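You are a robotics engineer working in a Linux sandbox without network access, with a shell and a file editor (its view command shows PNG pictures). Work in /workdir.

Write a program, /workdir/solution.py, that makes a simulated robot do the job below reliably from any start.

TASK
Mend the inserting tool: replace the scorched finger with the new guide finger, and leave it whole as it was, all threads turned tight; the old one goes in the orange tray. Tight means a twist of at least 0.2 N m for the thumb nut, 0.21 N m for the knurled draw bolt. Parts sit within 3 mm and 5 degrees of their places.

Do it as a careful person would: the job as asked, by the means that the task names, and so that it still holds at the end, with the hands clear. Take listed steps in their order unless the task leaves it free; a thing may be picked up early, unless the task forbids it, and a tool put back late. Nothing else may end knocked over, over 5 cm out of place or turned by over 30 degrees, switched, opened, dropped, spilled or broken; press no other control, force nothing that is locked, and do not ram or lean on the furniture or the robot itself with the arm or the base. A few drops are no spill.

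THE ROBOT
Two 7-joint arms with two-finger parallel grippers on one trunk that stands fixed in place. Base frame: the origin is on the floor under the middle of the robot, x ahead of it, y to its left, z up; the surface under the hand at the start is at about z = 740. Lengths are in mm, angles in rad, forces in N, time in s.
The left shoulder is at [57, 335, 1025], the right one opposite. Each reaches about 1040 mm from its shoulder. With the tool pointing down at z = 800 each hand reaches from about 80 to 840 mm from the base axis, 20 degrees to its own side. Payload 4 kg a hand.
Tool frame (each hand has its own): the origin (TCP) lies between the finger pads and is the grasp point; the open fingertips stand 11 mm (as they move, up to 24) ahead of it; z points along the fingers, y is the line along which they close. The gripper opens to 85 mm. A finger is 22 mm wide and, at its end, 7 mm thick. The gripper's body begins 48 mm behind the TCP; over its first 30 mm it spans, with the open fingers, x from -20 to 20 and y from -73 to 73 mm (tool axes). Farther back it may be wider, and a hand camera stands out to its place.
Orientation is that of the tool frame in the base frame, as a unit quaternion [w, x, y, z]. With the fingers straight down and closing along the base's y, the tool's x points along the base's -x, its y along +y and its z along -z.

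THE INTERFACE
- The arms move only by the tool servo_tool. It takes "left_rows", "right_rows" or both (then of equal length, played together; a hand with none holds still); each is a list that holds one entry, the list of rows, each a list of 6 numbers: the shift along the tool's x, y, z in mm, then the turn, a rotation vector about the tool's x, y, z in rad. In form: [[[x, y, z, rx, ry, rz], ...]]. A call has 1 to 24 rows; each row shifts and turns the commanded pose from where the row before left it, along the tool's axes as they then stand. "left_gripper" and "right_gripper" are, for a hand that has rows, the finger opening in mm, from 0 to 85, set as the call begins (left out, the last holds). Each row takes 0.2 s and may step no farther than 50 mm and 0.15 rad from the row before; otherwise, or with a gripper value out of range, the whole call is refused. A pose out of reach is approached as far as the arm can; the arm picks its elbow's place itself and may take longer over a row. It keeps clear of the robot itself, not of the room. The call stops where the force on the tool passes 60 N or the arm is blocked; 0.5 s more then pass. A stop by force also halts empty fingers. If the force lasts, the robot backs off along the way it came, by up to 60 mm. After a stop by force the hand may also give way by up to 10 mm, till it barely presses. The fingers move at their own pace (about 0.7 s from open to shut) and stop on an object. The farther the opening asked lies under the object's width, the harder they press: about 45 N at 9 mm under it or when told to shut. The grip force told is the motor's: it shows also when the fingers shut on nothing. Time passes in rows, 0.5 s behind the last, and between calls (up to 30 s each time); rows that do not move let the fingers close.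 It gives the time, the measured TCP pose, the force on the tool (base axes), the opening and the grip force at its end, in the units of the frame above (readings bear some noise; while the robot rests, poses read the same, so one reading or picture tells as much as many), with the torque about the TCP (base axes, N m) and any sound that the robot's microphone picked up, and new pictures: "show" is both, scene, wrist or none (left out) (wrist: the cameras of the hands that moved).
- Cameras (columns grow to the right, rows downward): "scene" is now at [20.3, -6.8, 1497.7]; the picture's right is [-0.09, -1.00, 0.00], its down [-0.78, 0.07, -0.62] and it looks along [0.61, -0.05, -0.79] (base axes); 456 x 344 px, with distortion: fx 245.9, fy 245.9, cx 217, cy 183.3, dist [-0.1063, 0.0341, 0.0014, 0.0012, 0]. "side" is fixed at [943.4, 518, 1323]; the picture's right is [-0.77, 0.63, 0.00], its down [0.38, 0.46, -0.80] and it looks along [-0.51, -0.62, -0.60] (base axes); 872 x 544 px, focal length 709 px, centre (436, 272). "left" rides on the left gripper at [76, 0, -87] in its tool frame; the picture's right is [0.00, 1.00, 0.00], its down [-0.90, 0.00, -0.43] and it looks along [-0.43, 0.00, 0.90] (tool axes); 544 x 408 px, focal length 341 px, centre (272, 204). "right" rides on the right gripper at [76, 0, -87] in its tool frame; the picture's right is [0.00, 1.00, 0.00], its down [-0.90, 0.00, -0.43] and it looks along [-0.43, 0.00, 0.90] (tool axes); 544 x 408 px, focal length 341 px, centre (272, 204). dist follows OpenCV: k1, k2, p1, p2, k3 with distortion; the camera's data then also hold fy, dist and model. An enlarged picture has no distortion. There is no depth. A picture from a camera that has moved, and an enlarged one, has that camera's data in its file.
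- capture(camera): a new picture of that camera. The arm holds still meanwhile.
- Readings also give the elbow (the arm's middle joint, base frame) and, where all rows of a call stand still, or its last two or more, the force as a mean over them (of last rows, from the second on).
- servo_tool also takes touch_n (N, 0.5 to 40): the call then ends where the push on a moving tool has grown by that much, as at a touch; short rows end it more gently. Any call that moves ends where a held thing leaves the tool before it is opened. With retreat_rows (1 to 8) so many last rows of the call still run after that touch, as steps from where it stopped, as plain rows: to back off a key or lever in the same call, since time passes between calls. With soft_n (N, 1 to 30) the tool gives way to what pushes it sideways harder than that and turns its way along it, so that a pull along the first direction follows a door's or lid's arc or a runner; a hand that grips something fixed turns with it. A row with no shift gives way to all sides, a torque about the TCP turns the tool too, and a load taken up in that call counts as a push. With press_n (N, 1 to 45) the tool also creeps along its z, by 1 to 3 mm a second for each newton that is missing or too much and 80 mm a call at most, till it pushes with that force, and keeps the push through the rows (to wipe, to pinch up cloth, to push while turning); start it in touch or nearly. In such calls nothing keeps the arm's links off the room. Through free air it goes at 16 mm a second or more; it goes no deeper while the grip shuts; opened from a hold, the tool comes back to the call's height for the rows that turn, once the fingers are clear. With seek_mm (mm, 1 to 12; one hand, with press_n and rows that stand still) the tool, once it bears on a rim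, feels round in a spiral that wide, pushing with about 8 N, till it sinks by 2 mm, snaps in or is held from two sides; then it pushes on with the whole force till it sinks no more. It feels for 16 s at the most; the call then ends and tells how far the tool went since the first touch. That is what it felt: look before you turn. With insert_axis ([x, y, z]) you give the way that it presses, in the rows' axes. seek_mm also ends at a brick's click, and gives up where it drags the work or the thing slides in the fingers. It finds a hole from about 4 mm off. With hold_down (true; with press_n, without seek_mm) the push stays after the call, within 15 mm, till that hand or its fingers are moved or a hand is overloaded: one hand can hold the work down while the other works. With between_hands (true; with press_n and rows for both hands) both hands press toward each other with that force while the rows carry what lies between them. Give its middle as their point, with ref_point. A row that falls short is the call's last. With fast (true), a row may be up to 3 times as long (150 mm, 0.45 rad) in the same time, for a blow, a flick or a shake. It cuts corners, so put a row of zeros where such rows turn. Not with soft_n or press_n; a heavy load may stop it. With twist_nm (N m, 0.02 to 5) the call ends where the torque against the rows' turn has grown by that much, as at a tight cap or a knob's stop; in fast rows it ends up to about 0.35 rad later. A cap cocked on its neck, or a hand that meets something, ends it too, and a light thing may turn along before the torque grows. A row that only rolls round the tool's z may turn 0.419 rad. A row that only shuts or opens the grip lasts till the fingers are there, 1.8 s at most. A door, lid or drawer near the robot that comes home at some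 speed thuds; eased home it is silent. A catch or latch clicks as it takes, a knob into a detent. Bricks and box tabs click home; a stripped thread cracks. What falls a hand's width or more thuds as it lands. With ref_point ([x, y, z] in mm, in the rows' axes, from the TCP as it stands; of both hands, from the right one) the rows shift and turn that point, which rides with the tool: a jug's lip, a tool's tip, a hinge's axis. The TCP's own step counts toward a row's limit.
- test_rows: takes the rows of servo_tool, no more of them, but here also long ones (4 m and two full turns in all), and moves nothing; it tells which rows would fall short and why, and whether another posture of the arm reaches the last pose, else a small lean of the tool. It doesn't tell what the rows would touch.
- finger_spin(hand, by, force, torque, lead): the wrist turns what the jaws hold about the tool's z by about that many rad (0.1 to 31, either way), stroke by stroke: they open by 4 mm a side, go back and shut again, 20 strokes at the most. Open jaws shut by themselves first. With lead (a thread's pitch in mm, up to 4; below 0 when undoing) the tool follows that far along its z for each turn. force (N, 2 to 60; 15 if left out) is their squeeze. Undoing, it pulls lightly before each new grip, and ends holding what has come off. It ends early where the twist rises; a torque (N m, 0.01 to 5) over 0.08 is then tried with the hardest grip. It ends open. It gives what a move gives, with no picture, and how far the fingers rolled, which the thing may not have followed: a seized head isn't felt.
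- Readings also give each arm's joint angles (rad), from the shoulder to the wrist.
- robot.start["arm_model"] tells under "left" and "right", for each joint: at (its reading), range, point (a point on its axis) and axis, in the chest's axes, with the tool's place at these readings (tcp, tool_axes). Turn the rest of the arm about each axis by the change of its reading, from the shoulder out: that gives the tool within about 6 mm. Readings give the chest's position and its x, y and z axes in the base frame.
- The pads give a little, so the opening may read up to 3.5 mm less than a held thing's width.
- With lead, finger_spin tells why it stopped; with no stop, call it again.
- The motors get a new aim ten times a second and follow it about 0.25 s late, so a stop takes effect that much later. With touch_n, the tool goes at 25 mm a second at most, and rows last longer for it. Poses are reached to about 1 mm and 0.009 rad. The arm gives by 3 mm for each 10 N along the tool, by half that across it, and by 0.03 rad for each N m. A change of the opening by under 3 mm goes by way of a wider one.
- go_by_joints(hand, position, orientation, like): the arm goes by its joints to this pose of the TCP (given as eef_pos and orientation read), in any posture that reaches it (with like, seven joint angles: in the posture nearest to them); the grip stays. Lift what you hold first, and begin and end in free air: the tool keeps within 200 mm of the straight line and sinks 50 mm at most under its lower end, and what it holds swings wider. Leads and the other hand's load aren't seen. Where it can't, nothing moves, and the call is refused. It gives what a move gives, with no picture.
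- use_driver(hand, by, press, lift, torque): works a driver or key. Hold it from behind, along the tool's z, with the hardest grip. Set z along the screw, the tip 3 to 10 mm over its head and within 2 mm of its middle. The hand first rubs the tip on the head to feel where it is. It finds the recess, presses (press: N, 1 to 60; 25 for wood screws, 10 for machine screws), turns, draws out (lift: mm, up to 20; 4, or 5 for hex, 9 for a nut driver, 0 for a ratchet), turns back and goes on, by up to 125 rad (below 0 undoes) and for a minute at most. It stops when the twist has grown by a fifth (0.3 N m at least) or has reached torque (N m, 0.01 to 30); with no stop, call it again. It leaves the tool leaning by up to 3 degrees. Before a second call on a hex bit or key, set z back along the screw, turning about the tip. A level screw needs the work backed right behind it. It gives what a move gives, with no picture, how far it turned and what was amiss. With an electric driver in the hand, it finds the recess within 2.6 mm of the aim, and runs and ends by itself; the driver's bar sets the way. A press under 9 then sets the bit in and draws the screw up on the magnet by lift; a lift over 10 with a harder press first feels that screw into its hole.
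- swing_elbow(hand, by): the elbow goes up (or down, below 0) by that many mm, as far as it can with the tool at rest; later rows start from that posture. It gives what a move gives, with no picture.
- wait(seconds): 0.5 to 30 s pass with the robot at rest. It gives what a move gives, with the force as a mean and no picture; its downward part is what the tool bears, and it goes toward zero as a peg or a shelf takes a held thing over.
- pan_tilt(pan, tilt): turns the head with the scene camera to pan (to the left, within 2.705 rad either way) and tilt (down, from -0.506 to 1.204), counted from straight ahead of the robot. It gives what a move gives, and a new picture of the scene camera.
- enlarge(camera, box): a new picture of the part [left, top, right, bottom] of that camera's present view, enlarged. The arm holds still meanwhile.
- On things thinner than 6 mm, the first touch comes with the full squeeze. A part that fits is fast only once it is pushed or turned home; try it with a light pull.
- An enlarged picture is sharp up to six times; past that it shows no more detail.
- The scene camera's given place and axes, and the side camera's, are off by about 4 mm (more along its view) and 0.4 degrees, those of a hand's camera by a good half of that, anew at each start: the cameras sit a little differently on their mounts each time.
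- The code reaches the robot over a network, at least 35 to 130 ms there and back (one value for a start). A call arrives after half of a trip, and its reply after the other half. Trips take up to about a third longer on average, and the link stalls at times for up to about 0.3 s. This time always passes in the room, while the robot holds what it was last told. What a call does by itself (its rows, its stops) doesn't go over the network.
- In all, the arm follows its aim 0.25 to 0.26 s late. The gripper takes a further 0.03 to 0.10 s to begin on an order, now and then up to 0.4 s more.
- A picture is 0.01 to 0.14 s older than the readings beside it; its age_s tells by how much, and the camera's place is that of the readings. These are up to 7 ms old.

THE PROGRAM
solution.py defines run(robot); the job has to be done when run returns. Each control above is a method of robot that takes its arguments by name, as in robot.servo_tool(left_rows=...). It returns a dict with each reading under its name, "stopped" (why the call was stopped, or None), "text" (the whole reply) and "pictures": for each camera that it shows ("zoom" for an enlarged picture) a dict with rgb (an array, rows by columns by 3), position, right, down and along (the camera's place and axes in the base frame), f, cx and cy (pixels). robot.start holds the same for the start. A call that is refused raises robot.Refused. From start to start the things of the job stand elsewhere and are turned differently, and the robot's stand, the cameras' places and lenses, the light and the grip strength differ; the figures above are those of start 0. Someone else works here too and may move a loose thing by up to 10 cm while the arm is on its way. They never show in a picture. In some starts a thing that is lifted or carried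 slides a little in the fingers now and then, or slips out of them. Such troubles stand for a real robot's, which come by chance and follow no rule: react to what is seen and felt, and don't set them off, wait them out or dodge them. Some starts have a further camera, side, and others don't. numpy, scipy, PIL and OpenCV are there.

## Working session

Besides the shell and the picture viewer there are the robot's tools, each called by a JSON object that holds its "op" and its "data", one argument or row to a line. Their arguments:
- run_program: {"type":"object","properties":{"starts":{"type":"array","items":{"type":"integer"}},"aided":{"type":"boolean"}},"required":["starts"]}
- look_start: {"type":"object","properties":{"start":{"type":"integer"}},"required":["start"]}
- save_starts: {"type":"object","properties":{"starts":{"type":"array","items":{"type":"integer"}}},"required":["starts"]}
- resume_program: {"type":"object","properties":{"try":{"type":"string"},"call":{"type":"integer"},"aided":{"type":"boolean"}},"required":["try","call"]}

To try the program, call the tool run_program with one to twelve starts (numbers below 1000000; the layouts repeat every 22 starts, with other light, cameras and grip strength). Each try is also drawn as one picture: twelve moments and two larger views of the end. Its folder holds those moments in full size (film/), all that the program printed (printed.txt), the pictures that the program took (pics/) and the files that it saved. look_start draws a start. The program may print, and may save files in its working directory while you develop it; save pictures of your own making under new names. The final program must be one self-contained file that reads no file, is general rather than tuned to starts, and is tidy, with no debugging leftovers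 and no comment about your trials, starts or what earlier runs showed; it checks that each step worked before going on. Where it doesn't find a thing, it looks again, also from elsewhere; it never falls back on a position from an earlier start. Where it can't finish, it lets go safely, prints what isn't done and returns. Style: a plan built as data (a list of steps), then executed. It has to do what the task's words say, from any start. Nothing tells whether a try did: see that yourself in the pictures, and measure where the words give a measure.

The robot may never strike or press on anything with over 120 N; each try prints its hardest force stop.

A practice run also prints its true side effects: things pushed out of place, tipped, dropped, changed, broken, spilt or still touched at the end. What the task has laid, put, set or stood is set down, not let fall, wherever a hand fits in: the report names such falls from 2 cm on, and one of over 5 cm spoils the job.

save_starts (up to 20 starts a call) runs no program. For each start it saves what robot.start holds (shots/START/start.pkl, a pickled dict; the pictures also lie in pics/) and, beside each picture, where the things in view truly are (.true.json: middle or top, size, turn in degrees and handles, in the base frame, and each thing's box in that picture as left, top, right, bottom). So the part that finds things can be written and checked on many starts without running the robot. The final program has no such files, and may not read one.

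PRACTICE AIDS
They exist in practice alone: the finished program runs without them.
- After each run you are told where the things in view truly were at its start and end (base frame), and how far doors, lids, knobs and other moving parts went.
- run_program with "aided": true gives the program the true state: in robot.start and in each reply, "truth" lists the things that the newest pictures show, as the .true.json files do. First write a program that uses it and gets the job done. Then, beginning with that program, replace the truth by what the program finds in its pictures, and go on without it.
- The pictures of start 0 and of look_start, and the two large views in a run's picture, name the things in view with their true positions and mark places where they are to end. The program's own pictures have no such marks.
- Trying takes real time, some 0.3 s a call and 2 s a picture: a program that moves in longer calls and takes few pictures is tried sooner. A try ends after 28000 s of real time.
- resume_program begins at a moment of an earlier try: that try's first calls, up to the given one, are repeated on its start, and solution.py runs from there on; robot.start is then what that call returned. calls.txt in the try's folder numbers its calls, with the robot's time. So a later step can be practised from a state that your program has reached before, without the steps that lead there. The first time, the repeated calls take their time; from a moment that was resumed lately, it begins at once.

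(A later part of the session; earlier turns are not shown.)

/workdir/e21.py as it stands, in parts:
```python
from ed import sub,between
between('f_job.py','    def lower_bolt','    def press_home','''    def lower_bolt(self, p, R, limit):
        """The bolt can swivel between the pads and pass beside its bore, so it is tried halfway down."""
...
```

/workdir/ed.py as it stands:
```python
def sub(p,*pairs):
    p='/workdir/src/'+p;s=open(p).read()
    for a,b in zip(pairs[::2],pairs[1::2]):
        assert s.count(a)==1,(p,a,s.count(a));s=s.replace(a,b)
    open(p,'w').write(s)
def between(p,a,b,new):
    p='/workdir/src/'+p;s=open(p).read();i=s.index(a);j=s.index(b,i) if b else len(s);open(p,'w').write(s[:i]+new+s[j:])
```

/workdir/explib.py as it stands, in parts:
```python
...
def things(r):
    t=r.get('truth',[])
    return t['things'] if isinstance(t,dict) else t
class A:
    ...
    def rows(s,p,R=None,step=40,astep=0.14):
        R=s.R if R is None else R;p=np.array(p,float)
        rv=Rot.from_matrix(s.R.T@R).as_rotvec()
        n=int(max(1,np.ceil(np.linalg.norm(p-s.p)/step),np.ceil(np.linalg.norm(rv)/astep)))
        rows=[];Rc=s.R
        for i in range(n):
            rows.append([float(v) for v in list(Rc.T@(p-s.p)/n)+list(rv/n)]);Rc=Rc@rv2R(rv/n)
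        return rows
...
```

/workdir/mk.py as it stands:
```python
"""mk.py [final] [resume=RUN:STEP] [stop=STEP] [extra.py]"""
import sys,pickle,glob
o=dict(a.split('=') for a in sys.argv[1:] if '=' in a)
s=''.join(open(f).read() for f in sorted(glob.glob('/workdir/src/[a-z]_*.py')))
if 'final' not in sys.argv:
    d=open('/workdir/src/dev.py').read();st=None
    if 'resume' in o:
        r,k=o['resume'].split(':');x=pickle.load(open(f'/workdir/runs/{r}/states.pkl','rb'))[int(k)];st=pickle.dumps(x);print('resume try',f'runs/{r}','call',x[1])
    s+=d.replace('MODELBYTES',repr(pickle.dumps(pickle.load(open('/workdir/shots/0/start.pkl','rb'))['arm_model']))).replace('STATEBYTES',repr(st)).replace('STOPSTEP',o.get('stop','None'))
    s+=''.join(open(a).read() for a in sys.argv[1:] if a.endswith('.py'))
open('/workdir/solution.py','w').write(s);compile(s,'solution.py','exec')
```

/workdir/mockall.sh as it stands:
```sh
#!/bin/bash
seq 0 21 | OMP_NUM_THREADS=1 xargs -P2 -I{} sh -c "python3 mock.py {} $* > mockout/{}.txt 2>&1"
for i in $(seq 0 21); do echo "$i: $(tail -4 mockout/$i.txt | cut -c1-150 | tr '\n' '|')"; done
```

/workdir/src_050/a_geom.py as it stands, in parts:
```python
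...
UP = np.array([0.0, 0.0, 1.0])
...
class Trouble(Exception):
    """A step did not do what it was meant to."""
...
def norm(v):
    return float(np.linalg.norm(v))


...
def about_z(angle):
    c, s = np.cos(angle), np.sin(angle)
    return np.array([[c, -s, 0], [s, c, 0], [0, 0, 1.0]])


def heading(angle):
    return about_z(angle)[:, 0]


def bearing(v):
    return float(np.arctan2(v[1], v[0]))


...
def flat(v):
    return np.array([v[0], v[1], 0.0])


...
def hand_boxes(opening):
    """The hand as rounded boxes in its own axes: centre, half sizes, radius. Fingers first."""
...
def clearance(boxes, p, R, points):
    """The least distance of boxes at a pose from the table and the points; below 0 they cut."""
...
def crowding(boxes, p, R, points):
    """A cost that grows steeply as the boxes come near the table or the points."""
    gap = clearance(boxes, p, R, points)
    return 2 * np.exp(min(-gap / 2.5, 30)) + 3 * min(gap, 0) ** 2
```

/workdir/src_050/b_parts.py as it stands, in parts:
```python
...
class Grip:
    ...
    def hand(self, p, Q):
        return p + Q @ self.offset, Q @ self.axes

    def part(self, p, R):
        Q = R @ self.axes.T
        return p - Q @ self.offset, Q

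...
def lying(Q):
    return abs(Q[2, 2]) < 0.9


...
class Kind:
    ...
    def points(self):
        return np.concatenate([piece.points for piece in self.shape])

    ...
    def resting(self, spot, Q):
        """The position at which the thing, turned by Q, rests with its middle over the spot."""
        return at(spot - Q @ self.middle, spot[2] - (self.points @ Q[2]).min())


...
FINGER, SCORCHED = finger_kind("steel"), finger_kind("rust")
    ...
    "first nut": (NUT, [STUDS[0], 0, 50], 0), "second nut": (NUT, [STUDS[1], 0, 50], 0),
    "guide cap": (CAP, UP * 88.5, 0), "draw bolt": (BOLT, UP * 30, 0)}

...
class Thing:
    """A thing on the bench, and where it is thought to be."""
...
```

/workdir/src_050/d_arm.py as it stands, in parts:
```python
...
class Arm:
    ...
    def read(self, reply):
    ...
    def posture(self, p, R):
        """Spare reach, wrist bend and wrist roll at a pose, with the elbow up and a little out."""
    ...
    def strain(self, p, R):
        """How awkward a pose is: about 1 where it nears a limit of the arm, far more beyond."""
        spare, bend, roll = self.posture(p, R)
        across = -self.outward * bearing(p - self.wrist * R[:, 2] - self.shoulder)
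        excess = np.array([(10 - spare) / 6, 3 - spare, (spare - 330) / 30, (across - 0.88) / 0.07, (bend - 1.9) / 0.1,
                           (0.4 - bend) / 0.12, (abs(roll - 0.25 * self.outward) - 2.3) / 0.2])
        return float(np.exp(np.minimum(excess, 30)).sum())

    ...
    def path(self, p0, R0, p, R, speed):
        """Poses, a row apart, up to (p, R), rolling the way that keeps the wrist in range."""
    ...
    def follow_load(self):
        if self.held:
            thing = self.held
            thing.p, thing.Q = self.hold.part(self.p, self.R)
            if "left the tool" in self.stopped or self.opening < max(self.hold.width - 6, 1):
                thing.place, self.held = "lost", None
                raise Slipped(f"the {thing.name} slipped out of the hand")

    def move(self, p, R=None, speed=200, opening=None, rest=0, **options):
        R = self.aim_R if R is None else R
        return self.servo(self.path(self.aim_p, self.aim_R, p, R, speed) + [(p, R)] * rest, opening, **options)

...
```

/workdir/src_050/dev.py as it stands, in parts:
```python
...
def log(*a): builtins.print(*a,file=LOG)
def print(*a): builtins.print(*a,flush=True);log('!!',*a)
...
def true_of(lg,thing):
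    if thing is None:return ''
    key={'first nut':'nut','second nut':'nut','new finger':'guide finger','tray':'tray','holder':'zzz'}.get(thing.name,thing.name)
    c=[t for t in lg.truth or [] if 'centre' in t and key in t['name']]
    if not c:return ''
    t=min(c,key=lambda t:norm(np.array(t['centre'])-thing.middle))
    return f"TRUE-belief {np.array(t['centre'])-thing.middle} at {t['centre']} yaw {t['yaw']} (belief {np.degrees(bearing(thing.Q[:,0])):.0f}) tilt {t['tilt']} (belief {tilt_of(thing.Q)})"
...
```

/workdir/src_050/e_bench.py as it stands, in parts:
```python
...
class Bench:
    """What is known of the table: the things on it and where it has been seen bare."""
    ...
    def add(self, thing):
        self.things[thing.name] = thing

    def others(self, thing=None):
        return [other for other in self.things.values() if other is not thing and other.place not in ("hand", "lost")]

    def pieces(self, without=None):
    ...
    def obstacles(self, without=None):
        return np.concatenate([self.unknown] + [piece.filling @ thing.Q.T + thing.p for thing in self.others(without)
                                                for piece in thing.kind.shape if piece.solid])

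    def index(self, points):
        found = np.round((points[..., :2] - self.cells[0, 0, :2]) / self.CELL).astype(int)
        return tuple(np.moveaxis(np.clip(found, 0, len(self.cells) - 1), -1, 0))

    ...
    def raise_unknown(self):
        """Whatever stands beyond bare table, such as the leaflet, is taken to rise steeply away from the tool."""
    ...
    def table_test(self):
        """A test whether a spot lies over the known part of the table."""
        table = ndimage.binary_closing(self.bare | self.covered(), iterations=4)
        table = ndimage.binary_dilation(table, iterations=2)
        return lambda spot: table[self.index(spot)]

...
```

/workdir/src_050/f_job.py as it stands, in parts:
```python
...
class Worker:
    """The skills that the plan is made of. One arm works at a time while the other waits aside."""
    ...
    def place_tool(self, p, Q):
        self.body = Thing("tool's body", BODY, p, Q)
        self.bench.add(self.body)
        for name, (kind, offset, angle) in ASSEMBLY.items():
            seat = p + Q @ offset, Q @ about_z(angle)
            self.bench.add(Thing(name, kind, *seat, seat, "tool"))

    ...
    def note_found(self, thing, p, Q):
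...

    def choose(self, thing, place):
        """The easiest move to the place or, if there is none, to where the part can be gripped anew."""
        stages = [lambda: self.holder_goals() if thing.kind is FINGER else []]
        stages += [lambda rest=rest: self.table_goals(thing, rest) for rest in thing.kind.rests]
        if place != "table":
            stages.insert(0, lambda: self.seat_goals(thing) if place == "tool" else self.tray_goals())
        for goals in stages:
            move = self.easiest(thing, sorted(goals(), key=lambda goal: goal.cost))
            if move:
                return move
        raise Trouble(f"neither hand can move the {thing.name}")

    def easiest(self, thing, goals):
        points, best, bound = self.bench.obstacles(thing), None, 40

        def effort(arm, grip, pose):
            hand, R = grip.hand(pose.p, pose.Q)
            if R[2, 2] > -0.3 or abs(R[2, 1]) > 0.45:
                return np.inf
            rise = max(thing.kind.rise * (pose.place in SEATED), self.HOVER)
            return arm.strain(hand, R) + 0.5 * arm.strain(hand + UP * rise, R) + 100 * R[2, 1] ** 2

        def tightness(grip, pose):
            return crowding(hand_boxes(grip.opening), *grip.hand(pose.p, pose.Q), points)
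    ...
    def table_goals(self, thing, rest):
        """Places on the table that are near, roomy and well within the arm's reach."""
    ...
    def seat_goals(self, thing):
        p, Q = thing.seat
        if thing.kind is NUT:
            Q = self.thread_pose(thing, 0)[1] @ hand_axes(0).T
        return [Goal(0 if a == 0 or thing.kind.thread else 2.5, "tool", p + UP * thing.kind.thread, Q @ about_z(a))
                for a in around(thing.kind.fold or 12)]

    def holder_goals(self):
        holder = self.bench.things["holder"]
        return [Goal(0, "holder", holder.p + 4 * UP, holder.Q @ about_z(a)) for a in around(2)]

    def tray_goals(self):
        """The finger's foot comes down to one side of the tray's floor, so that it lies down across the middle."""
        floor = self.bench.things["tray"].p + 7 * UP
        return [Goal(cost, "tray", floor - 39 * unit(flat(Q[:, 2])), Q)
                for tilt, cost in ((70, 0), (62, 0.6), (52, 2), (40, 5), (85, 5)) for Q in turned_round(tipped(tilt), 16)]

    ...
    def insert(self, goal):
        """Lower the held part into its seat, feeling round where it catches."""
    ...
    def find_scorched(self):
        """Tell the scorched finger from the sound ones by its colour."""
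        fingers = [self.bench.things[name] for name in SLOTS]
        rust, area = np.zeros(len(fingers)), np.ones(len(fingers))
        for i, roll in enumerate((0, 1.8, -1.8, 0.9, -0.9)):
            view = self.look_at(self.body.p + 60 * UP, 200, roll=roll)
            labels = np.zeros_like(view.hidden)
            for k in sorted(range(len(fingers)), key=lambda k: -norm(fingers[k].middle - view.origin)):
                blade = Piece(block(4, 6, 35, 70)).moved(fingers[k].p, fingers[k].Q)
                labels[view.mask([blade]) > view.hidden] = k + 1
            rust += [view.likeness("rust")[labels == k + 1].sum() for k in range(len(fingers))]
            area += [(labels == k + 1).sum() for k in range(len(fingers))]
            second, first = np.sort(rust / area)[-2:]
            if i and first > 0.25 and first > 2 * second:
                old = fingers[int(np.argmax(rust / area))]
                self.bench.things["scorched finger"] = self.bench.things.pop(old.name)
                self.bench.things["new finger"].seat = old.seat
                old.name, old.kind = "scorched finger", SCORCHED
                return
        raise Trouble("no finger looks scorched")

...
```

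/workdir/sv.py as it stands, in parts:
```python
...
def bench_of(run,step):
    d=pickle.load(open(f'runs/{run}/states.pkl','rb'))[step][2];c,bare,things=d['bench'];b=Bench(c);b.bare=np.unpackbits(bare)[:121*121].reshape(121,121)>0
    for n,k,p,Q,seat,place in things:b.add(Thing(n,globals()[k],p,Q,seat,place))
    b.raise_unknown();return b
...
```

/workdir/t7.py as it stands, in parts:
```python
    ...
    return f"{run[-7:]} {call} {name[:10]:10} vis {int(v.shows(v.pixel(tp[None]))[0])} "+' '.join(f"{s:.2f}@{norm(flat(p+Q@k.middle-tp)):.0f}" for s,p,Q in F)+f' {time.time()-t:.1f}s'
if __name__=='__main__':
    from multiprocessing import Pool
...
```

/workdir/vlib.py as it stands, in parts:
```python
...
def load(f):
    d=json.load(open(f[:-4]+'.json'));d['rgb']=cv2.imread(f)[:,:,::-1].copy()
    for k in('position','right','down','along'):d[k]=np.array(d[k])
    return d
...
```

View /workdir/v/a.png

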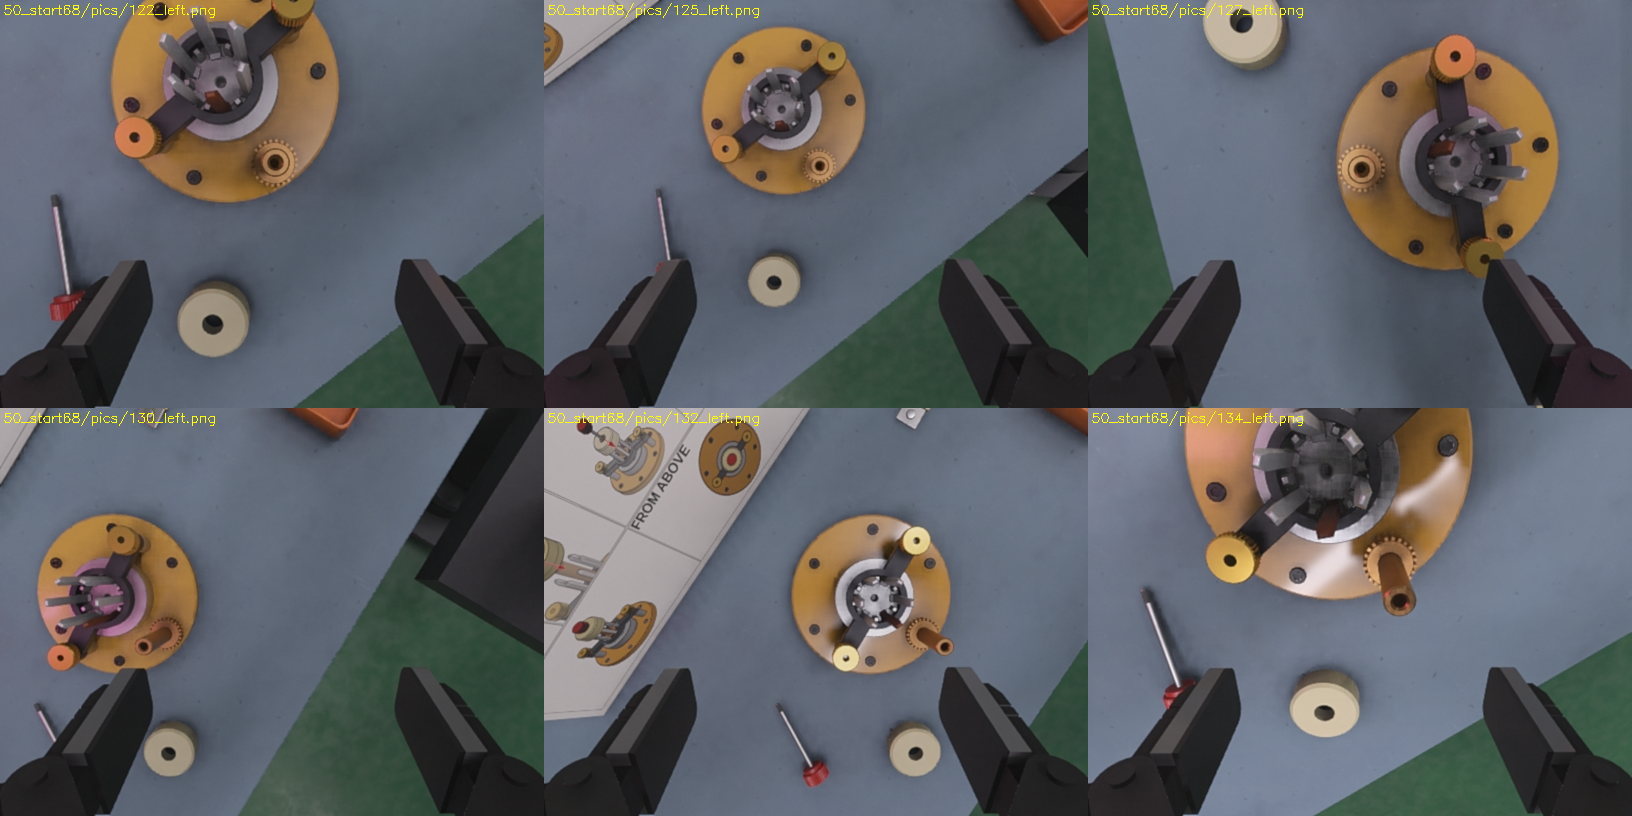

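```bash
cd /workdir; for r in runs/02[5-9]_* runs/03[0-9]_* runs/04*; do f=$r/log.txt; [ -f $f ] || continue; grep -q "TEST drop" $f && continue; if grep -q "slipped" $f; then echo "== $r"; grep "> calibrated" $f | head -1 | cut -c1-60; grep -n "slipped\|> recover\|left the tool" $f | cut -c1-200; fi; done; ls runs | tail -30
```

```text
== runs/031_start26
> calibrated left [710.   67.  739.1] 44.83 [ 3.1 -0.4  1. ]
208:!! the first nut slipped out of the hand; trying again
210:> recover first nut lost TRUE-belief [-17.9   4.7 -33.6] at [594.0, -43.0, 750.0] yaw -32.0 (belief -45) tilt 3
== runs/031_start27
> calibrated left [710.7  66.4 739. ] 44.78 [0.3 1.8 0.2] [-
255:  #197 [480.0] l rows=14 touch=8: [709.3  66.6 852.6] lean [ 0.3 -0. ] y-135 F [-3.4  2.3  6.6] T 0.09 op 15.8 40 j7 2.0 el [ 414  175 1188] stopped in row 13 (left hand): the held thing left the 
256:!! the clamp ring slipped out of the hand; trying again
258:> recover clamp ring lost TRUE-belief [  1.5   0.3 -51. ] at [711.0, 67.0, 785.0] yaw -135.0 (belief 45) tilt 2
== runs/032_start50
> calibrated left [504.9  98.5 738.8] 89.77 [-1.  -0.8 -0.4]
276:  #215 [467.1] l rows=14 touch=8: [505.3  96.7 840.7] lean [-0.  -0.3] y-90 F [-2.8  1.3  7.6] T 0.05 op 19.6 52 j7 1.4 el [7 7 4] [ 267  156 1349] stopped in row 9 (left hand): the held thing lef
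277:!! the clamp ring slipped out of the hand; trying again
279:> recover clamp ring lost TRUE-belief [ -0.3   2.  -40.7] at [505.0, 99.0, 784.0] yaw -90.0 (belief 90) tilt 0
== runs/032_start52
> calibrated right [606.1  -0.3 738.4] 89.98 [-1.4  1.8  8.5
431:  #304 [653.9] l rows=19: [604.9  63.1 838.8] lean [0. 0.] y92 F [ 0.9  0.7 -0.5] T -0.03 op 0.2 39 j7 -1.9 el [6 9 4] [ 332  141 1285] stopped in row 19 (left hand): the held thing left the tool;
432:!! the second nut slipped out of the hand; trying again
434:> recover second nut lost TRUE-belief [-47.2 141.5 -68.7] at [559.0, 203.0, 748.0] yaw -134.0 (belief -178) tilt 180
449:> recover second nut tool TRUE-belief [-47.1 141.3 -54.9] at [559.0, 203.0, 748.0] yaw -134.0 (belief 90) tilt 180
462:> recover second nut tool TRUE-belief [-47.1 141.3 -54.9] at [559.0, 203.0, 748.0] yaw -134.0 (belief 90) tilt 180
474:> recover second nut tool TRUE-belief [-47.1 141.3 -54.9] at [559.0, 203.0, 748.0] yaw -134.0 (belief 90) tilt 180
486:> recover second nut tool TRUE-belief [-47.1 141.3 -54.9] at [559.0, 203.0, 748.0] yaw -134.0 (belief 90) tilt 180
== runs/032_start59
> calibrated left [454.3 150.7 739.5] 89.92 [ 0.8 -1.5  1. ]
376:  #268 [542.9] l rows=4: [468.3 517.9 851.2] lean [-4.1 -2.4] y30 F [-0.3  0.7  0.1] T 0.02 op 0.1 29 j7 0.5 el [ 1  8 10] [ 359  293 1319] stopped in row 4 (left hand): the held thing left the to
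377:!! the clamp ring slipped out of the hand; trying again
379:> recover clamp ring lost TRUE-belief [-10.3  17.1 -89.5] at [458.0, 535.0, 746.0] yaw 30.0 (belief -150) tilt 0
411:  #285 [565.1] l rows=4: [457.9 535.8 852.6] lean [-4.2 -2.3] y30 F [-0.8 -0.1 -0.2] T -0.01 op 0.2 34 j7 0.6 el [ 1  8 10] [ 358  303 1319] stopped in row 4 (left hand): the held thing left the t
412:!! the clamp ring slipped out of the hand; trying again
414:> recover clamp ring lost TRUE-belief [ -2.6   3.9 -91.1] at [454.0, 539.0, 746.0] yaw 27.0 (belief -150) tilt 0
== runs/033_start52
> calibrated right [605.9  -0.3 738.2] 90.2 [-1.7  1.6  8.8]
297:  #229 [524.5] l rows=16: [658.4 173.6 859.2] lean [0.1 0.1] y-69 F [0.9 2.6 0. ] T -0.01 op 0.1 38 j7 1.2 el [5 9 5] [ 362  180 1274] stopped in row 10 (left hand): the held thing left the tool; 
298:!! the clamp ring slipped out of the hand; trying again
300:> recover clamp ring lost TRUE-belief [-17.6 -91.8 -84.8] at [642.0, 81.0, 758.0] yaw -77.0 (belief 111) tilt 12 (belief 0)
== runs/033_start59
> calibrated left [454.2 150.6 738.3] 89.9 [ 1.  -1.9  1.9] 
377:  #271 [560.8] l rows=20: [474.4 451.1 808.2] lean [0.2 0.4] y-51 F [-0.5  0.9 -0.1] T -0.01 op 0.0 29 j7 1.5 el [0 6 4] [ 313  332 1360] stopped in row 7 (left hand): the held thing left the tool
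378:!! the clamp ring slipped out of the hand; trying again
380:> recover clamp ring lost TRUE-belief [  9.2  91.2 -45.5] at [484.0, 542.0, 746.0] yaw -38.0 (belief 129) tilt 0 (belief 0)
== runs/036_start83
> calibrated left [454.8 151.  740.5] 89.92 [-1.  -1.6  3.2]
448:  #310 [616.0] l rows=19: [451.9 366.7 806.7] lean [ 0.3 -0.2] y-2 F [-0.7 -0.9  0.3] T 0.0 op 0.1 42 j7 0.7 el [3 6 6] [ 298  253 1366] stopped in row 8 (left hand): the held thing left the tool;
449:!! the second nut slipped out of the hand; trying again
451:> recover second nut lost TRUE-belief [  0.5  57.4 -37.8] at [452.0, 424.0, 748.0] yaw 100.0 (belief 43) tilt 0 (belief 0)
037_start100
037_start101
037_start102
037_start103
037_start92
037_start93
037_start94
037_start95
037_start96
037_start97
037_start98
037_start99
038_start103
039_start103
040_start103
041_start103
042_start103
043_start80
044_start81
045_start82
046_start86
047_start81
048_start80
049_start86
050_start66
050_start67
050_start68
050_start69
050_start70
050_start71
```

```bash
cd /workdir; cat > /tmp/e1.py <<'EOF'
import sys;sys.path.insert(0,'/workdir')
from ed import *
between('f_job.py','    def choose(self','    def easiest','''    def choose(self, thing, place):
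        """The easiest move to the place or, if there is none, to a pose from which the part can be taken further."""
        stages = [lambda part, rest=rest: self.table_goals(part, rest) for rest in thing.kind.rests]
        if thing.kind is FINGER:
            stages.insert(0, lambda part: self.holder_goals())
        if place != "table":
            stages.insert(0, lambda part: self.seat_goals(part) if place == "tool" else self.tray_goals())
        dead_ends = []
        for k, stage in enumerate(stages):
            goals = stage(thing)
            while move := self.easiest(thing, goals):
                left = replace(thing, p=move.goal.p, Q=move.goal.Q, place=move.goal.place)
                if k == 0 or place == "table" or any(self.easiest(left, nearer(left)) for nearer in stages[:k]):
                    return move
                dead_ends.append(move)
                goals = [goal for goal in goals if lying(goal.Q) and norm(goal.Q[:, 2] - left.Q[:, 2]) > 0.1]
        if not dead_ends:
            raise Trouble(f"neither hand can move the {thing.name}")
        return dead_ends[0]

''')
sub('f_job.py','''        points, best, bound = self.bench.obstacles(thing), None, 40
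''','''        points, best, bound = self.bench.obstacles(thing), None, 40
        goals = sorted(goals, key=lambda goal: goal.cost)
''')
sub('e_bench.py','''        return [other for other in self.things.values() if other is not thing and other.place not in ("hand", "lost")]
''','''        return [other for name, other in self.things.items()
                if other.place not in ("hand", "lost") and not (thing and thing.name == name)]
''')
EOF
python3 /tmp/e1.py; cat mock.py; python3 --version
```

```text
"""crude kinematic mock: python3 mock.py LAYOUT [event=NAME:NTH:how] ; runs solution.py (dev build) in mockout/"""
import sys,os,pickle,json,glob,numpy as np,cv2,importlib.util
L=int(sys.argv[1]);opt=dict(a.split('=') for a in sys.argv[2:]);out=f'/workdir/mockout/{L}'+opt.get('tag','');os.makedirs(out,exist_ok=True);os.chdir(out)
for f in glob.glob('*.png'):os.remove(f)
sp=importlib.util.spec_from_file_location('sol','/workdir/solution.py');S=importlib.util.module_from_spec(sp);sys.modules['sol']=S;sp.loader.exec_module(S)
from sol import *
from builtins import print
st=pickle.load(open(f'/workdir/shots/{L}/start.pkl','rb'));st.pop('truth',None)
TT=[t for f in glob.glob(f'/workdir/shots/{L}/pics/*.true.json') for t in json.load(open(f))['things'] if 'centre' in t]
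def T(n):return next((t for t in TT if n in t['name']),None)
r=T('clamp ring') or T('guide cap');C=at(r['centre'],740);Q0=about_z(np.radians(r['yaw']));t=T('tray')
COL=dict(red=(.7,.1,.12),amber=(.72,.5,.15),brass=(.75,.58,.2),bronze=(.6,.35,.12),orange=(.75,.33,.12),cream=(.7,.66,.5),rust=(.35,.16,.1),black=(.2,.2,.2),steel=(.75,.72,.72))
class O:
    pieces=Thing.pieces
    def __init__(s,name,kind,p,Q,seat=None):s.name,s.kind,s.p,s.Q,s.seat,s.left=name,kind,np.array(p,float),Q,seat,0 if kind.thread else None;s.lifts=0
obj=[O('body',BODY,C,Q0),O('holder',HOLDER,C+Q0@[210,60,0],Q0),O('tray',TRAY,at(t['centre'],740),about_z(np.radians(t['yaw'])))];tray=obj[2]
for n,(k,p,a) in ASSEMBLY.items():obj.append(O(n,SCORCHED if n=='finger 4' else k,C+Q0@p,Q0@about_z(a),(C+Q0@p,Q0@about_z(a))))
obj.append(O('new finger',FINGER,obj[1].p+4*UP,Q0,obj[7].seat))
def support(o,p,Q):
    """z of origin at which o rests"""
    low=(o.kind.points@Q[2]).min();mid=p+Q@o.kind.middle
    if Q[2,2]>0.98:
        if o.seat is not None:
            d=norm(flat(p-o.seat[0]))
            if d<1.5:return o.seat[0][2]+o.kind.thread
            if d<12:return o.seat[0][2]+max(o.kind.thread+2,15*(not o.kind.thread)+70*(o.kind is BOLT))
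        if o.kind in(FINGER,SCORCHED) and norm(flat(p-obj[1].p))<2:return 744
    q=tray.Q.T@(mid-tray.p)
    return 740-low+(4 if abs(q[0])<63 and abs(q[1])<53 else 13.6 if norm(flat(mid-C))<85 else 0)
def settle(o):
    if o.left is not None and o.left<o.kind.thread*6.28:return
    if o.kind in(FINGER,SCORCHED) and o.Q[2,2]<0.9:o.Q=turn(swing(o.Q[:,2],unit(flat(o.Q[:,2]))))@o.Q
    o.p=at(o.p,support(o,o.p,o.Q))
    if o.seat is not None and norm(flat(o.p-o.seat[0]))<1.5:o.p=at(o.seat[0],o.p[2])
class A:pass
BARE=None
for f in sorted(glob.glob('/workdir/runs/0[2-9]*_start*/states.pkl')):
    if int(f.split('start')[1].split('/')[0])%22==L:
        d=pickle.load(open(f,'rb')).get(2)
        if d:BC,b,th=d[2]['bench'];BARE=np.unpackbits(b)[:121*121].reshape(121,121)>0;bb=Bench(BC);[bb.add(Thing(n,getattr(S,k),p,Q)) for n,k,p,Q,_,_ in th];BARE|=ndimage.binary_dilation(bb.covered(),iterations=2)
class Robot:
    class Refused(Exception):pass
    def __init__(s):
        s.start=st;s.t=0;s.a={};s.n=0;s.rng=np.random.default_rng(1);s.scene=st['pictures']['scene']
        for h in('left','right'):
            a=A();m=Arm(s,h);a.m,a.p,a.R,a.op,a.o,a.T,a.roll=m,m.p,m.R,85.,None,0,m.roll;s.a[h]=a
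    def reply(s,stopped=None):
        r=dict(time_s=round(s.t,1),stopped=stopped,text=stopped or '')
        for h,a in s.a.items():
            x,y,z,w=Rotation.from_matrix(a.R).as_quat()
            r.update({f'{h}_eef_pos':a.p.tolist(),f'{h}_orientation':[w,x,y,z],f'{h}_force':[0.,0.,0.],f'{h}_wrist_torque':[0,0,a.T],f'{h}_opening':a.op,f'{h}_grasp_force':0,f'{h}_joint angles':[0]*6+[a.roll*a.m.roll_sign],f'{h}_elbow':[0,0,0]})
        return r
    def grip(s,a,op):
        if a.o and op>a.op:o=a.o;a.o=None;a.T=0;settle(o)
        if op<a.op and not a.o:
            c=[]
            for o in obj[3:]:
                q=(np.concatenate([np.r_[x.filling,(x.points+x.points.mean(0)*[0,0,1])/[1,1,2]] for x in o.kind.shape if x.solid])@o.Q.T+o.p-a.p)@a.R
                q=q[(abs(q[:,0])<11)&(q[:,2]<pad_reach(30))&(q[:,2]>-14)&(abs(q[:,1])<a.op/2+.5)]
                if len(q) and np.ptp(q[:,1])>max(op,2):c.append((np.ptp(q[:,1]),(q[:,1].max()+q[:,1].min())/2,o))
            if c:
                w,m,o=max(c,key=lambda c:c[0]);a.op=round(w,1);a.o=o;a.rel=(a.R.T@(o.p-a.p)-[0,m,0],a.R.T@o.Q);a.from_=o.p.copy();return
        if not a.o:a.op=op
    def event(s,a):
        o=a.o
        for e in opt.get('event','').split(','):
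            if e and o:
                n,k,d,tilt=e.split(':')
                if n in o.name and getattr(o,'carries',0)+1==int(k) and norm(o.p-a.from_)>float(d) and not getattr(o,'done'+k,0):
                    setattr(o,'done'+k,1);a.o=None;a.op=0;mid=o.p+o.Q@o.kind.middle
                    if norm(flat(o.p-a.from_))>2:
                        o.Q=about_z(0.7)@turn([0,np.radians(float(tilt)),0])@about_z(np.pi/2);o.p=mid-o.Q@o.kind.middle
                    settle(o);print('MOCK slip',o.name,o.p);return True
    def servo_tool(s,touch_n=None,twist_nm=None,press_n=None,**k):
        h='left' if 'left_rows' in k else 'right';a=s.a[h];rows=k[h+'_rows'][0];assert 1<=len(rows)<=24;s.t+=.6
        if h+'_gripper' in k:
            o=a.o;s.grip(a,k[h+'_gripper'])
            if o and not a.o and norm(o.p-a.from_)>20:o.carries=getattr(o,'carries',0)+1
        for row in rows:
            d,w=np.array(row[:3]),np.array(row[3:]);s.t+=.2
            if norm(d)>50 or norm(w)>(.419 if norm(w[:2])<1e-3 else .15):raise s.Refused(f'row {row}')
            n=int(max(norm(d)/.5 if touch_n else 1,abs(w[2])/.05 if twist_nm else 1,1));p0,R0=a.p,a.R
            for i in range(1,n+1):
                p,R=p0+R0@d*i/n,R0@turn(w*i/n);spare,bend,roll=a.m.posture(p,R);roll+=2*np.pi*round((a.roll-roll)/2/np.pi)
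                if spare<0 or abs(roll)>3.6 or bend>2.1:print('MOCK limit',h,p,spare,bend,roll);return s.reply('out of reach')
                o=a.o
                if o:
                    op,oQ=p+R@a.rel[0],R@a.rel[1]
                    if o.left is not None and norm(flat(op-o.seat[0]))<3 and op[2]<o.seat[0][2]+o.kind.thread+.6:
                        o.left=min(o.left-w[2]/n,o.kind.thread*6.28+.3);a.T=min(.45,max(0,-o.left*.6))
                    if o.left is not None and o.left<o.kind.thread*6.28:
                        o.p=o.seat[0]+UP*max(o.left,0)/6.28;a.rel=(R.T@(o.p-p),a.rel[1])
                        if touch_n and p[2]>a.p[2]:return s.reply('touch')
                        if twist_nm and a.T>twist_nm:a.p,a.R,a.roll=p,R,roll;return s.reply('twist')
                    else:
                        if touch_n and p[2]<a.p[2]-1e-6 and op[2]<support(o,op,oQ)-.3:return s.reply('touch')
                        o.p,o.Q=op,oQ
                a.p,a.R,a.roll=p,R,roll
                if s.event(a):return s.reply('a held thing left the tool')
            if not touch_n:
                pts=np.concatenate([x.filling@o.Q.T+o.p for o in obj if o is not a.o and norm(o.p-a.p)<330 for x in o.kind.shape if x.solid]+[np.zeros((1,3))])
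                g=clearance(hand_boxes(a.op),a.p,a.R,pts)
                if g<-1.5:print(f'MOCK hand cuts by {g:.1f} at',a.p.round(),f't={s.t:.0f}')
        return s.reply()
    def go_by_joints(s,hand,position,orientation,like):
        a=s.a[hand];a.p=np.array(position);a.R=Rotation.from_quat(np.roll(orientation,-1)).as_matrix();a.roll=a.m.posture(a.p,a.R)[2];s.t+=3;return s.reply()
    def pan_tilt(s,**k):return s.capture('scene')
    def capture(s,camera):
        if camera=='side':raise s.Refused('no')
        if camera=='scene':pic={k:v for k,v in s.scene.items() if k!='dist'}
        else:
            a=s.a[camera];pic=dict(rgb=np.zeros((408,544,3)),position=a.p+a.R@[76,0,-87],right=a.R[:,1],down=a.R@[-.902,0,-.431],along=a.R@[-.431,0,.902],f=341,cx=272,cy=204)
        v=View(pic,BENCH_GREY);K=2;im=np.zeros((v.size[1]*K,v.size[0]*K,3),np.float32);ys,xs=np.mgrid[:im.shape[0],:im.shape[1]]
        ray=np.dstack([((xs+.5)/K-.5-v.centre[0])/v.f[0],((ys+.5)/K-.5-v.centre[1])/v.f[1],np.ones(xs.shape)])@v.axes.T;g=(v.origin+ray*((740-v.origin[2])/np.minimum(ray[...,2:],-1e-3))-C)@Q0
        im[:]=(.2,.35,.2);im[(g[...,1]>-225)&(g[...,1]<450)&(g[...,0]<400)]=BENCH_GREY;im[(g[...,1]>150)&(g[...,1]<350)&(abs(g[...,0])<170)]=(.8,.75,.7);im[(g[...,0]<-430)&(g[...,1]>-225)]=(.3,.3,.1)
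        if BARE is not None:
            w=(g@Q0.T+C-BC)[...,:2]/10+60;k=np.clip(np.round(w).astype(int),0,120);im[:]=(.2,.35,.2);im[BARE[k[...,0],k[...,1]]]=BENCH_GREY
        for i,(pc,_,px) in enumerate(v.hulls([x for o in obj for x in o.pieces() if x.solid or x.traced])):
            c=np.array(COL.get(pc.colour,(.5,.45,.4) if pc.solid else (.3,.3,.3)))*(1-.13*(i%3))
            if not pc.solid and not pc.colour and np.ptp(pc.points[:,0])>40:c=BENCH_GREY
            v.fill(im,(px+.5)*K-.5,tuple(map(float,c)))
        pic['rgb']=np.uint8(np.clip(cv2.resize(im,tuple(v.size),interpolation=cv2.INTER_AREA),0,1)*255);s.n+=1
        if 'pics' in opt:cv2.imwrite(f'{s.n:03d}.png',pic['rgb'][...,::-1])
        return dict(s.reply(),pictures={camera:pic})
S.run(Robot())
bad=[(o.name,(o.p-o.seat[0]).round(),o.left) for o in obj[3:] if o.kind is not SCORCHED and(norm(o.p-o.seat[0])>1 or(o.left or -1)>-.35)]
print('layout',L,'OK' if not bad and norm(obj[7].p-tray.p)<65 else bad)
Python 3.13.15
```

```bash
cd /workdir; cat > /tmp/e1.py <<'EOF'
import sys;sys.path.insert(0,'/workdir')
from ed import *
sub('f_job.py','''                goals = [goal for goal in goals if lying(goal.Q) and norm(goal.Q[:, 2] - left.Q[:, 2]) > 0.1]
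''','''                axis = 2 if lying(left.Q) else 0
                goals = [goal for goal in goals if norm(goal.Q[:, axis] - left.Q[:, axis]) > 0.1]
''')
EOF
python3 /tmp/e1.py
cat > t8.py <<'EOF'
"""offline: chain of moves from fallen poses. t8.py N [seed]"""
import sys,pickle,glob,time,os,numpy as np
os.environ['OMP_NUM_THREADS']='1'
exec(''.join(open(f).read() for f in sorted(glob.glob('/workdir/src/[a-z]_*.py'))))
np.set_printoptions(precision=0,suppress=True)
class R:
    def __init__(s,n):s.start=pickle.load(open(f'/workdir/shots/{n%22}/start.pkl','rb'))
def worker(run,step):
    w=Worker(R(int(run.split('start')[1])));d=pickle.load(open(f'runs/{run}/states.pkl','rb'))[step][2]
    w.arm=w.arms[d['arm']];c,bare,things=d['bench'];w.bench=Bench(c);w.bench.bare=np.unpackbits(bare)[:121*121].reshape(121,121)>0
    for n,k,p,Q,seat,place in things:w.bench.add(Thing(n,globals()[k],p,Q,seat,place))
    w.body=w.bench.things["tool's body"];w.bench.raise_unknown();return w
def chain(w,th,place):
    out=[];t=time.time()
    for i in range(5):
        try:m=w.choose(th,place)
        except Trouble as e:return 'NOMOVE '+' '.join(out)+f' {time.time()-t:.0f}s'
        out.append(f"{m.arm.side[0]}>{m.goal.place}/{np.degrees(np.arccos(np.clip(m.goal.Q[2,2],-1,1))):.0f}")
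        th.p,th.Q,th.place=m.goal.p,m.goal.Q,m.goal.place;w.arm=m.arm
        if th.place==place:return 'ok '+' '.join(out)+f' {time.time()-t:.0f}s'
    return 'LOOP '+' '.join(out)+f' {time.time()-t:.0f}s'
CASES=[(18,'first nut'),(16,'second nut'),(21,'stripper'),(15,'clamp ring'),(14,'new finger'),(22,'guide cap'),(23,'draw bolt'),(12,'scorched finger')]
def one(seed):
    g=np.random.default_rng(seed);runs=sorted(os.path.basename(r) for r in glob.glob('runs/03[67]_*') if len(pickle.load(open(r+'/states.pkl','rb')))>24)
    run=g.choice(runs);step,name=CASES[g.choice(WHICH)];w=worker(run,step);th=w.bench.things[name];pts=w.bench.obstacles(th);onT=w.bench.table_test()
    for _ in range(500):
        k=g.integers(len(th.kind.rests));Q=about_z(g.uniform(0,6.3))@th.kind.rests[k];r=g.uniform(50,200);spot=w.body.p+r*heading(g.uniform(0,6.3))
        p=th.kind.resting(spot+13.6*UP*(r<80),Q)
        if not w.bench.bare[w.bench.index(spot)] and r>85:continue
        b=th.kind.boxes;local=(pts[pts[:,2]>(th.kind.points@Q[2]).min()+p[2]+.5]-p)@Q
        if np.linalg.norm(np.maximum(np.abs(local[:,None]-b[:,:3])-b[:,3:6],0),axis=2).min()>0:break
    w.note_found(th,p,Q)
    return f"{seed} {run} {name:15} rest {k} r {r:.0f} {th.place} at {th.middle} "+chain(w,th,'tray' if step==12 else 'tool')
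if __name__=='__main__':
    from multiprocessing import Pool
    WHICH=[int(c) for c in sys.argv[3]] if len(sys.argv)>3 else range(8)
    if sys.argv[1]=='0':
        w=worker('050_start66',18);print(chain(w,w.bench.things['first nut'],'tool'))
        w=worker('050_start71',14);th=w.bench.things['new finger'];w.note_found(th,np.array([578.5,-71.1,746.5]),about_z(np.radians(72))@FINGER.rests[1]);print(chain(w,th,'tool'))
    for r in Pool(2).imap(one,range(int(sys.argv[2]),int(sys.argv[2])+int(sys.argv[1]))):print(r,flush=True)
EOF
python3 t8.py 0 0; timeout 500 python3 t8.py 80 0 > /tmp/t8.txt; grep -c " ok " /tmp/t8.txt; wc -l /tmp/t8.txt; grep -v " ok " /tmp/t8.txt
```

```text
ok l>table/90 r>table/0 r>tool/0 16s
ok l>table/93 r>holder/0 r>tool/0 6s
Still running in the background as job /tmp/bash_jobs.1000/cec68c32047c (pid 11611).
```

```bash
cd /workdir; cat /tmp/bash_jobs.1000/cec68c32047c/rc; cat /tmp/bash_jobs.1000/cec68c32047c/stdout; echo; cat /tmp/t8.txt; ps aux | grep t8.py | head
```

```text
ok l>table/90 r>table/0 r>tool/0 16s
ok l>table/93 r>holder/0 r>tool/0 6s

agent    11753  0.0  0.0   4320  2656 ?        S    08:37   0:00 grep t8.pycat: /tmp/bash_jobs.1000/cec68c32047c/rc: No such file or directory
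cat: /tmp/t8.txt: No such file or directory
```

```bash
cd /workdir; kill -- -$(cat /tmp/bash_jobs.1000/cec68c32047c/pid); sleep 1; sed -i 's/^    for r in Pool(2).imap(one,\(.*\)):print(r,flush=True)$/    with Pool(2) as P:\n        for r in P.imap(one,\1):print(r,flush=True)/' t8.py; tail -4 t8.py; timeout 420 python3 t8.py 80 0 > /tmp/t8.txt; grep -c " ok " /tmp/t8.txt; wc -l /tmp/t8.txt; grep -v " ok " /tmp/t8.txt
```

```text
        w=worker('050_start66',18);print(chain(w,w.bench.things['first nut'],'tool'))
        w=worker('050_start71',14);th=w.bench.things['new finger'];w.note_found(th,np.array([578.5,-71.1,746.5]),about_z(np.radians(72))@FINGER.rests[1]);print(chain(w,th,'tool'))
    with Pool(2) as P:
        for r in P.imap(one,range(int(sys.argv[2]),int(sys.argv[2])+int(sys.argv[1]))):print(r,flush=True)
0
0 /tmp/t8.txtmultiprocessing.pool.RemoteTraceback: 
"""
Traceback (most recent call last):
  File "/workdir/t8.py", line 24, in one
    g=np.random.default_rng(seed);runs=sorted(os.path.basename(r) for r in glob.glob('runs/03[67]_*') if len(pickle.load(open(r+'/states.pkl','rb')))>24)
                                       ~~~~~~^^^^^^^^^^^^^^^^^^^^^^^^^^^^^^^^^^^^^^^^^^^^^^^^^^^^^^^^^^^^^^^^^^^^^^^^^^^^^^^^^^^^^^^^^^^^^^^^^^^^^^^^^^^^
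  File "/workdir/t8.py", line 24, in <genexpr>
    g=np.random.default_rng(seed);runs=sorted(os.path.basename(r) for r in glob.glob('runs/03[67]_*') if len(pickle.load(open(r+'/states.pkl','rb')))>24)
                                                                                                                         ~~~~^^^^^^^^^^^^^^^^^^^^^^
FileNotFoundError: [Errno 2] No such file or directory: 'runs/037_start98/states.pkl'
"""

The above exception was the direct cause of the following exception:

Traceback (most recent call last):
  File "/workdir/t8.py", line 41, in <module>
    for r in P.imap(one,range(int(sys.argv[2]),int(sys.argv[2])+int(sys.argv[1]))):print(r,flush=True)
             ~~~~~~^^^^^^^^^^^^^^^^^^^^^^^^^^^^^^^^^^^^^^^^^^^^^^^^^^^^^^^^^^^^^^^
FileNotFoundError: [Errno 2] No such file or directory: 'runs/037_start98/states.pkl'
```

```bash
cd /workdir; sed -i "s/runs\/03\[67\]_\*/runs\/036_*/" t8.py; ls -d runs/036_*; timeout 480 python3 t8.py 80 0 > /tmp/t8.txt; grep -c " ok " /tmp/t8.txt; wc -l /tmp/t8.txt; grep -v " ok " /tmp/t8.txt
```

```text
runs/036_start80
runs/036_start81
runs/036_start82
runs/036_start83
runs/036_start84
runs/036_start85
runs/036_start86
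runs/036_start87
runs/036_start88
runs/036_start89
runs/036_start90
runs/036_start91
69
80 /tmp/t8.txt
14 036_start81 draw bolt       rest 0 r 155 table at [555.  32. 748.] NOMOVE  1s
39 036_start91 new finger      rest 0 r 96 flange at [371. 604. 742.] LOOP l>table/93 l>table/93 l>table/93 l>table/93 l>table/93 92s
40 036_start86 guide cap       rest 1 r 67 flange at [756. 143. 781.] NOMOVE  1s
41 036_start87 scorched finger rest 1 r 174 table at [ 754. -545.  743.] NOMOVE  0s
46 036_start86 scorched finger rest 0 r 143 table at [836.  45. 743.] NOMOVE  0s
51 036_start84 scorched finger rest 1 r 83 flange at [731. -15. 744.] NOMOVE  0s
64 036_start86 scorched finger rest 1 r 98 flange at [767.  26. 743.] NOMOVE  0s
65 036_start82 first nut       rest 2 r 97 flange at [806.  83. 747.] NOMOVE  3s
69 036_start80 new finger      rest 1 r 168 table at [666. -96. 745.] NOMOVE  1s
73 036_start89 clamp ring      rest 0 r 90 flange at [644.  43. 744.] NOMOVE  2s
77 036_start80 draw bolt       rest 0 r 106 flange at [739. -36. 749.] NOMOVE  0s
```

```bash
cd /workdir; python3 - <<'EOF'
s=open('t8.py').read()
s=s.replace("        b=th.kind.boxes;","        rr=np.linalg.norm((np.concatenate([x.filling for x in th.kind.shape if x.solid])@Q.T+p-w.body.p)[:,:2],axis=1)\n        if r>=80 and rr.min()<85:continue\n        b=th.kind.boxes;")
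open('t8.py','w').write(s)
EOF
timeout 560 python3 t8.py 90 100 0123 > /tmp/t8.txt; grep -c " ok " /tmp/t8.txt; wc -l /tmp/t8.txt; grep -v " ok " /tmp/t8.txt; awk '{print $NF}' /tmp/t8.txt | sort -n | tail -5
```

```text
84
90 /tmp/t8.txt
128 036_start88 stripper        rest 1 r 111 flange at [703. 153. 752.] NOMOVE  1s
136 036_start91 first nut       rest 1 r 106 table at [510. 561. 751.] NOMOVE  1s
138 036_start87 stripper        rest 1 r 191 table at [ 778. -548.  752.] NOMOVE  1s
142 036_start80 first nut       rest 1 r 144 table at [705. -78. 752.] NOMOVE  1s
170 036_start89 clamp ring      rest 0 r 118 flange at [668.  81. 744.] NOMOVE  1s
176 036_start82 clamp ring      rest 0 r 194 table at [902.  34. 745.] NOMOVE  0s
23s
25s
26s
33s
36s
```

```bash
cd /workdir; cat > t9.py <<'EOF'
import t8,sys
from t8 import *
t8.WHICH=[int(c) for c in sys.argv[1]]
def chain(w,th,place):
    pts=w.bench.obstacles(th);rows=[]
    for arm in w.arms:
        for g in th.kind.grips:
            p,R=g.hand(th.p,th.Q)
            if R[2,2]>-0.3 or abs(R[2,1])>0.45:continue
            st=arm.strain(p,R)+.5*arm.strain(p+UP*35,R);b=hand_boxes(g.opening)
            gap=clearance(b,p,R,pts);k=np.argmin([clearance(x[None],p,R,pts) for x in b])
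            gt=clearance(b,p,R,pts[:0]);gu=clearance(b,p,R,w.bench.unknown)
            rows.append((g.cost+st+crowding(b,p,R,pts)+100*R[2,1]**2,f"{arm.side} yaw {np.degrees(g.yaw):.0f} lean {np.degrees(np.arccos(-R[2,2])):.0f} strain {st:.1f} posture {np.array(arm.posture(p,R))*[1,10,10]} gap {gap:.1f} box {k} (table {gt:.1f} unknown {gu:.1f})"))
    rows.sort()
    return f'tool at {w.body.p} dir {np.degrees(bearing(th.Q[:,2] if lying(th.Q) else th.Q[:,0])):.0f}\n'+'\n'.join(f'   {c:.0f} {t}' for c,t in rows[:3])
t8.chain=chain
for s in sys.argv[2:]:print(one(int(s)))
EOF
python3 t9.py 0123 128 136 138 142 170 176
```

```text
128 036_start88 stripper        rest 1 r 111 flange at [703. 153. 752.] tool at [606. 100. 739.] dir 157
   47 right yaw 0 lean 38 strain 3.3 posture [ 12.  13. -16.] gap -3.2 box 4 (table 1.9 unknown 1.9)
   47 right yaw 180 lean 38 strain 3.4 posture [12. 13. 16.] gap -3.2 box 0 (table 1.9 unknown 1.9)
   48 left yaw 180 lean 28 strain 4.5 posture [232.   3.  -7.] gap -3.2 box 0 (table 3.3 unknown 3.3)
136 036_start91 first nut       rest 1 r 106 table at [510. 561. 751.] tool at [455. 651. 739.] dir 42
   40 left yaw 0 lean 0 strain 0.1 posture [224.   8.  -7.] gap -3.0 box 4 (table 6.9 unknown 0.1)
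   41 left yaw 180 lean 0 strain 1.2 posture [224.   8.  25.] gap -3.0 box 0 (table 6.9 unknown 3.8)
   42 left yaw 0 lean 18 strain 2.0 posture [323.   5. -15.] gap -3.0 box 4 (table 3.7 unknown 3.7)
138 036_start87 stripper        rest 1 r 191 table at [ 778. -548.  752.] tool at [ 651. -405.  739.] dir -158
   620 right yaw 195 lean 32 strain 3.4 posture [162.   3.  -4.] gap -11.6 box 10 (table -2.5 unknown -11.6)
   9504 right yaw 15 lean 32 strain 58.1 posture [162.   3.  28.] gap -20.8 box 11 (table -2.5 unknown -20.8)
   13648 right yaw 180 lean 18 strain 0.0 posture [56.  9. -7.] gap -21.8 box 9 (table 4.1 unknown -21.8)
142 036_start80 first nut       rest 1 r 144 table at [705. -78. 752.] tool at [710.  66. 740.] dir 81
   108 left yaw 180 lean 18 strain 4.6 posture [ 5. 14. 13.] gap -5.2 box 6 (table 5.2 unknown -5.2)
   219 right yaw 195 lean 52 strain 0.1 posture [75. 11. 15.] gap -7.5 box 3 (table -5.3 unknown -7.5)
   316 right yaw 0 lean 0 strain 0.0 posture [40. 13. -9.] gap -8.9 box 8 (table 8.4 unknown -8.9)
170 036_start89 clamp ring      rest 0 r 118 flange at [668.  81. 744.] tool at [554.  50. 738.] dir 125
   198 right yaw 40 lean 15 strain 0.2 posture [ 53.  11. -19.] gap -7.2 box 3 (table 5.4 unknown -7.2)
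   199 left yaw 40 lean 15 strain 1.7 posture [161.   7.  25.] gap -7.2 box 3 (table 5.4 unknown -7.2)
   254 right yaw 220 lean 28 strain 0.5 posture [91. 10. 16.] gap -8.1 box 7 (table 2.9 unknown -8.1)
176 036_start82 clamp ring      rest 0 r 194 table at [902.  34. 745.] tool at [710.  68. 739.] dir 44
   9436967152 left yaw 320 lean 28 strain 9436967145.1 posture [-19.  12.  -5.] gap 2.3 box 2 (table 3.1 unknown 2.3)
   9436967154 left yaw 140 lean 28 strain 9436967147.0 posture [-19.  12.  26.] gap 2.3 box 6 (table 3.1 unknown 2.3)
   16029711873250 right yaw 340 lean 28 strain 16029711873157.6 posture [-28.  11.  -0.] gap -4.9 box 2 (table 3.1 unknown -4.9)
```

```bash
cd /workdir; cat > sf.py <<'EOF'


import os
def scenario(w,lg,wrap):
    """let parts go near the flange; the truth helps on where the program fails"""
    n=int(os.getcwd().split('start')[-1].split('/')[0]);g=np.random.default_rng(n);now={}
    todo={'stripper':g.uniform(40,85),'first nut':g.uniform(64,85),'second nut':g.uniform(64,85),'clamp ring':g.uniform(25,110)}
    for a in w.arms:
        def servo(poses,opening=None,a=a,f=a.servo,**k):
            if a.held and a.held.name in todo and not k:
                d=np.array([norm(flat(a.hold.part(p,R)[0]-w.body.p)) for p,R in poses])
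                if d[-1]>115:
                    r=todo.pop(a.held.name);i=int(np.argmax(d>=r));p0=poses[i-1][0] if i else a.aim_p;d0=d[i-1] if i else norm(flat(a.held.p-w.body.p))
                    q=p0+(poses[i][0]-p0)*np.clip((r-d0)/max(d[i]-d0,1),0,1)
                    f(poses[:i]+[(q,poses[i][1])]);print('TEST drop',a.held.name,'at r',round(r))
                    h,a.held=a.held,None;f([(a.aim_p,a.aim_R)],min(a.opening+9,85));f([(a.aim_p+UP*30,a.aim_R)]);f([(a.aim_p,a.aim_R)],0);a.held=h;a.follow_load()
            return f(poses,opening,**k)
        a.servo=servo
    def locate(thing,f=w.locate):
        try:f(thing)
        except Trouble:print('NOTFOUND',thing.name);log('> located',thing.name,'none',true_of(lg,thing));raise
    w.locate=locate
EOF
python3 mk.py stop=11 sf.py
```

```text
(no output)
```

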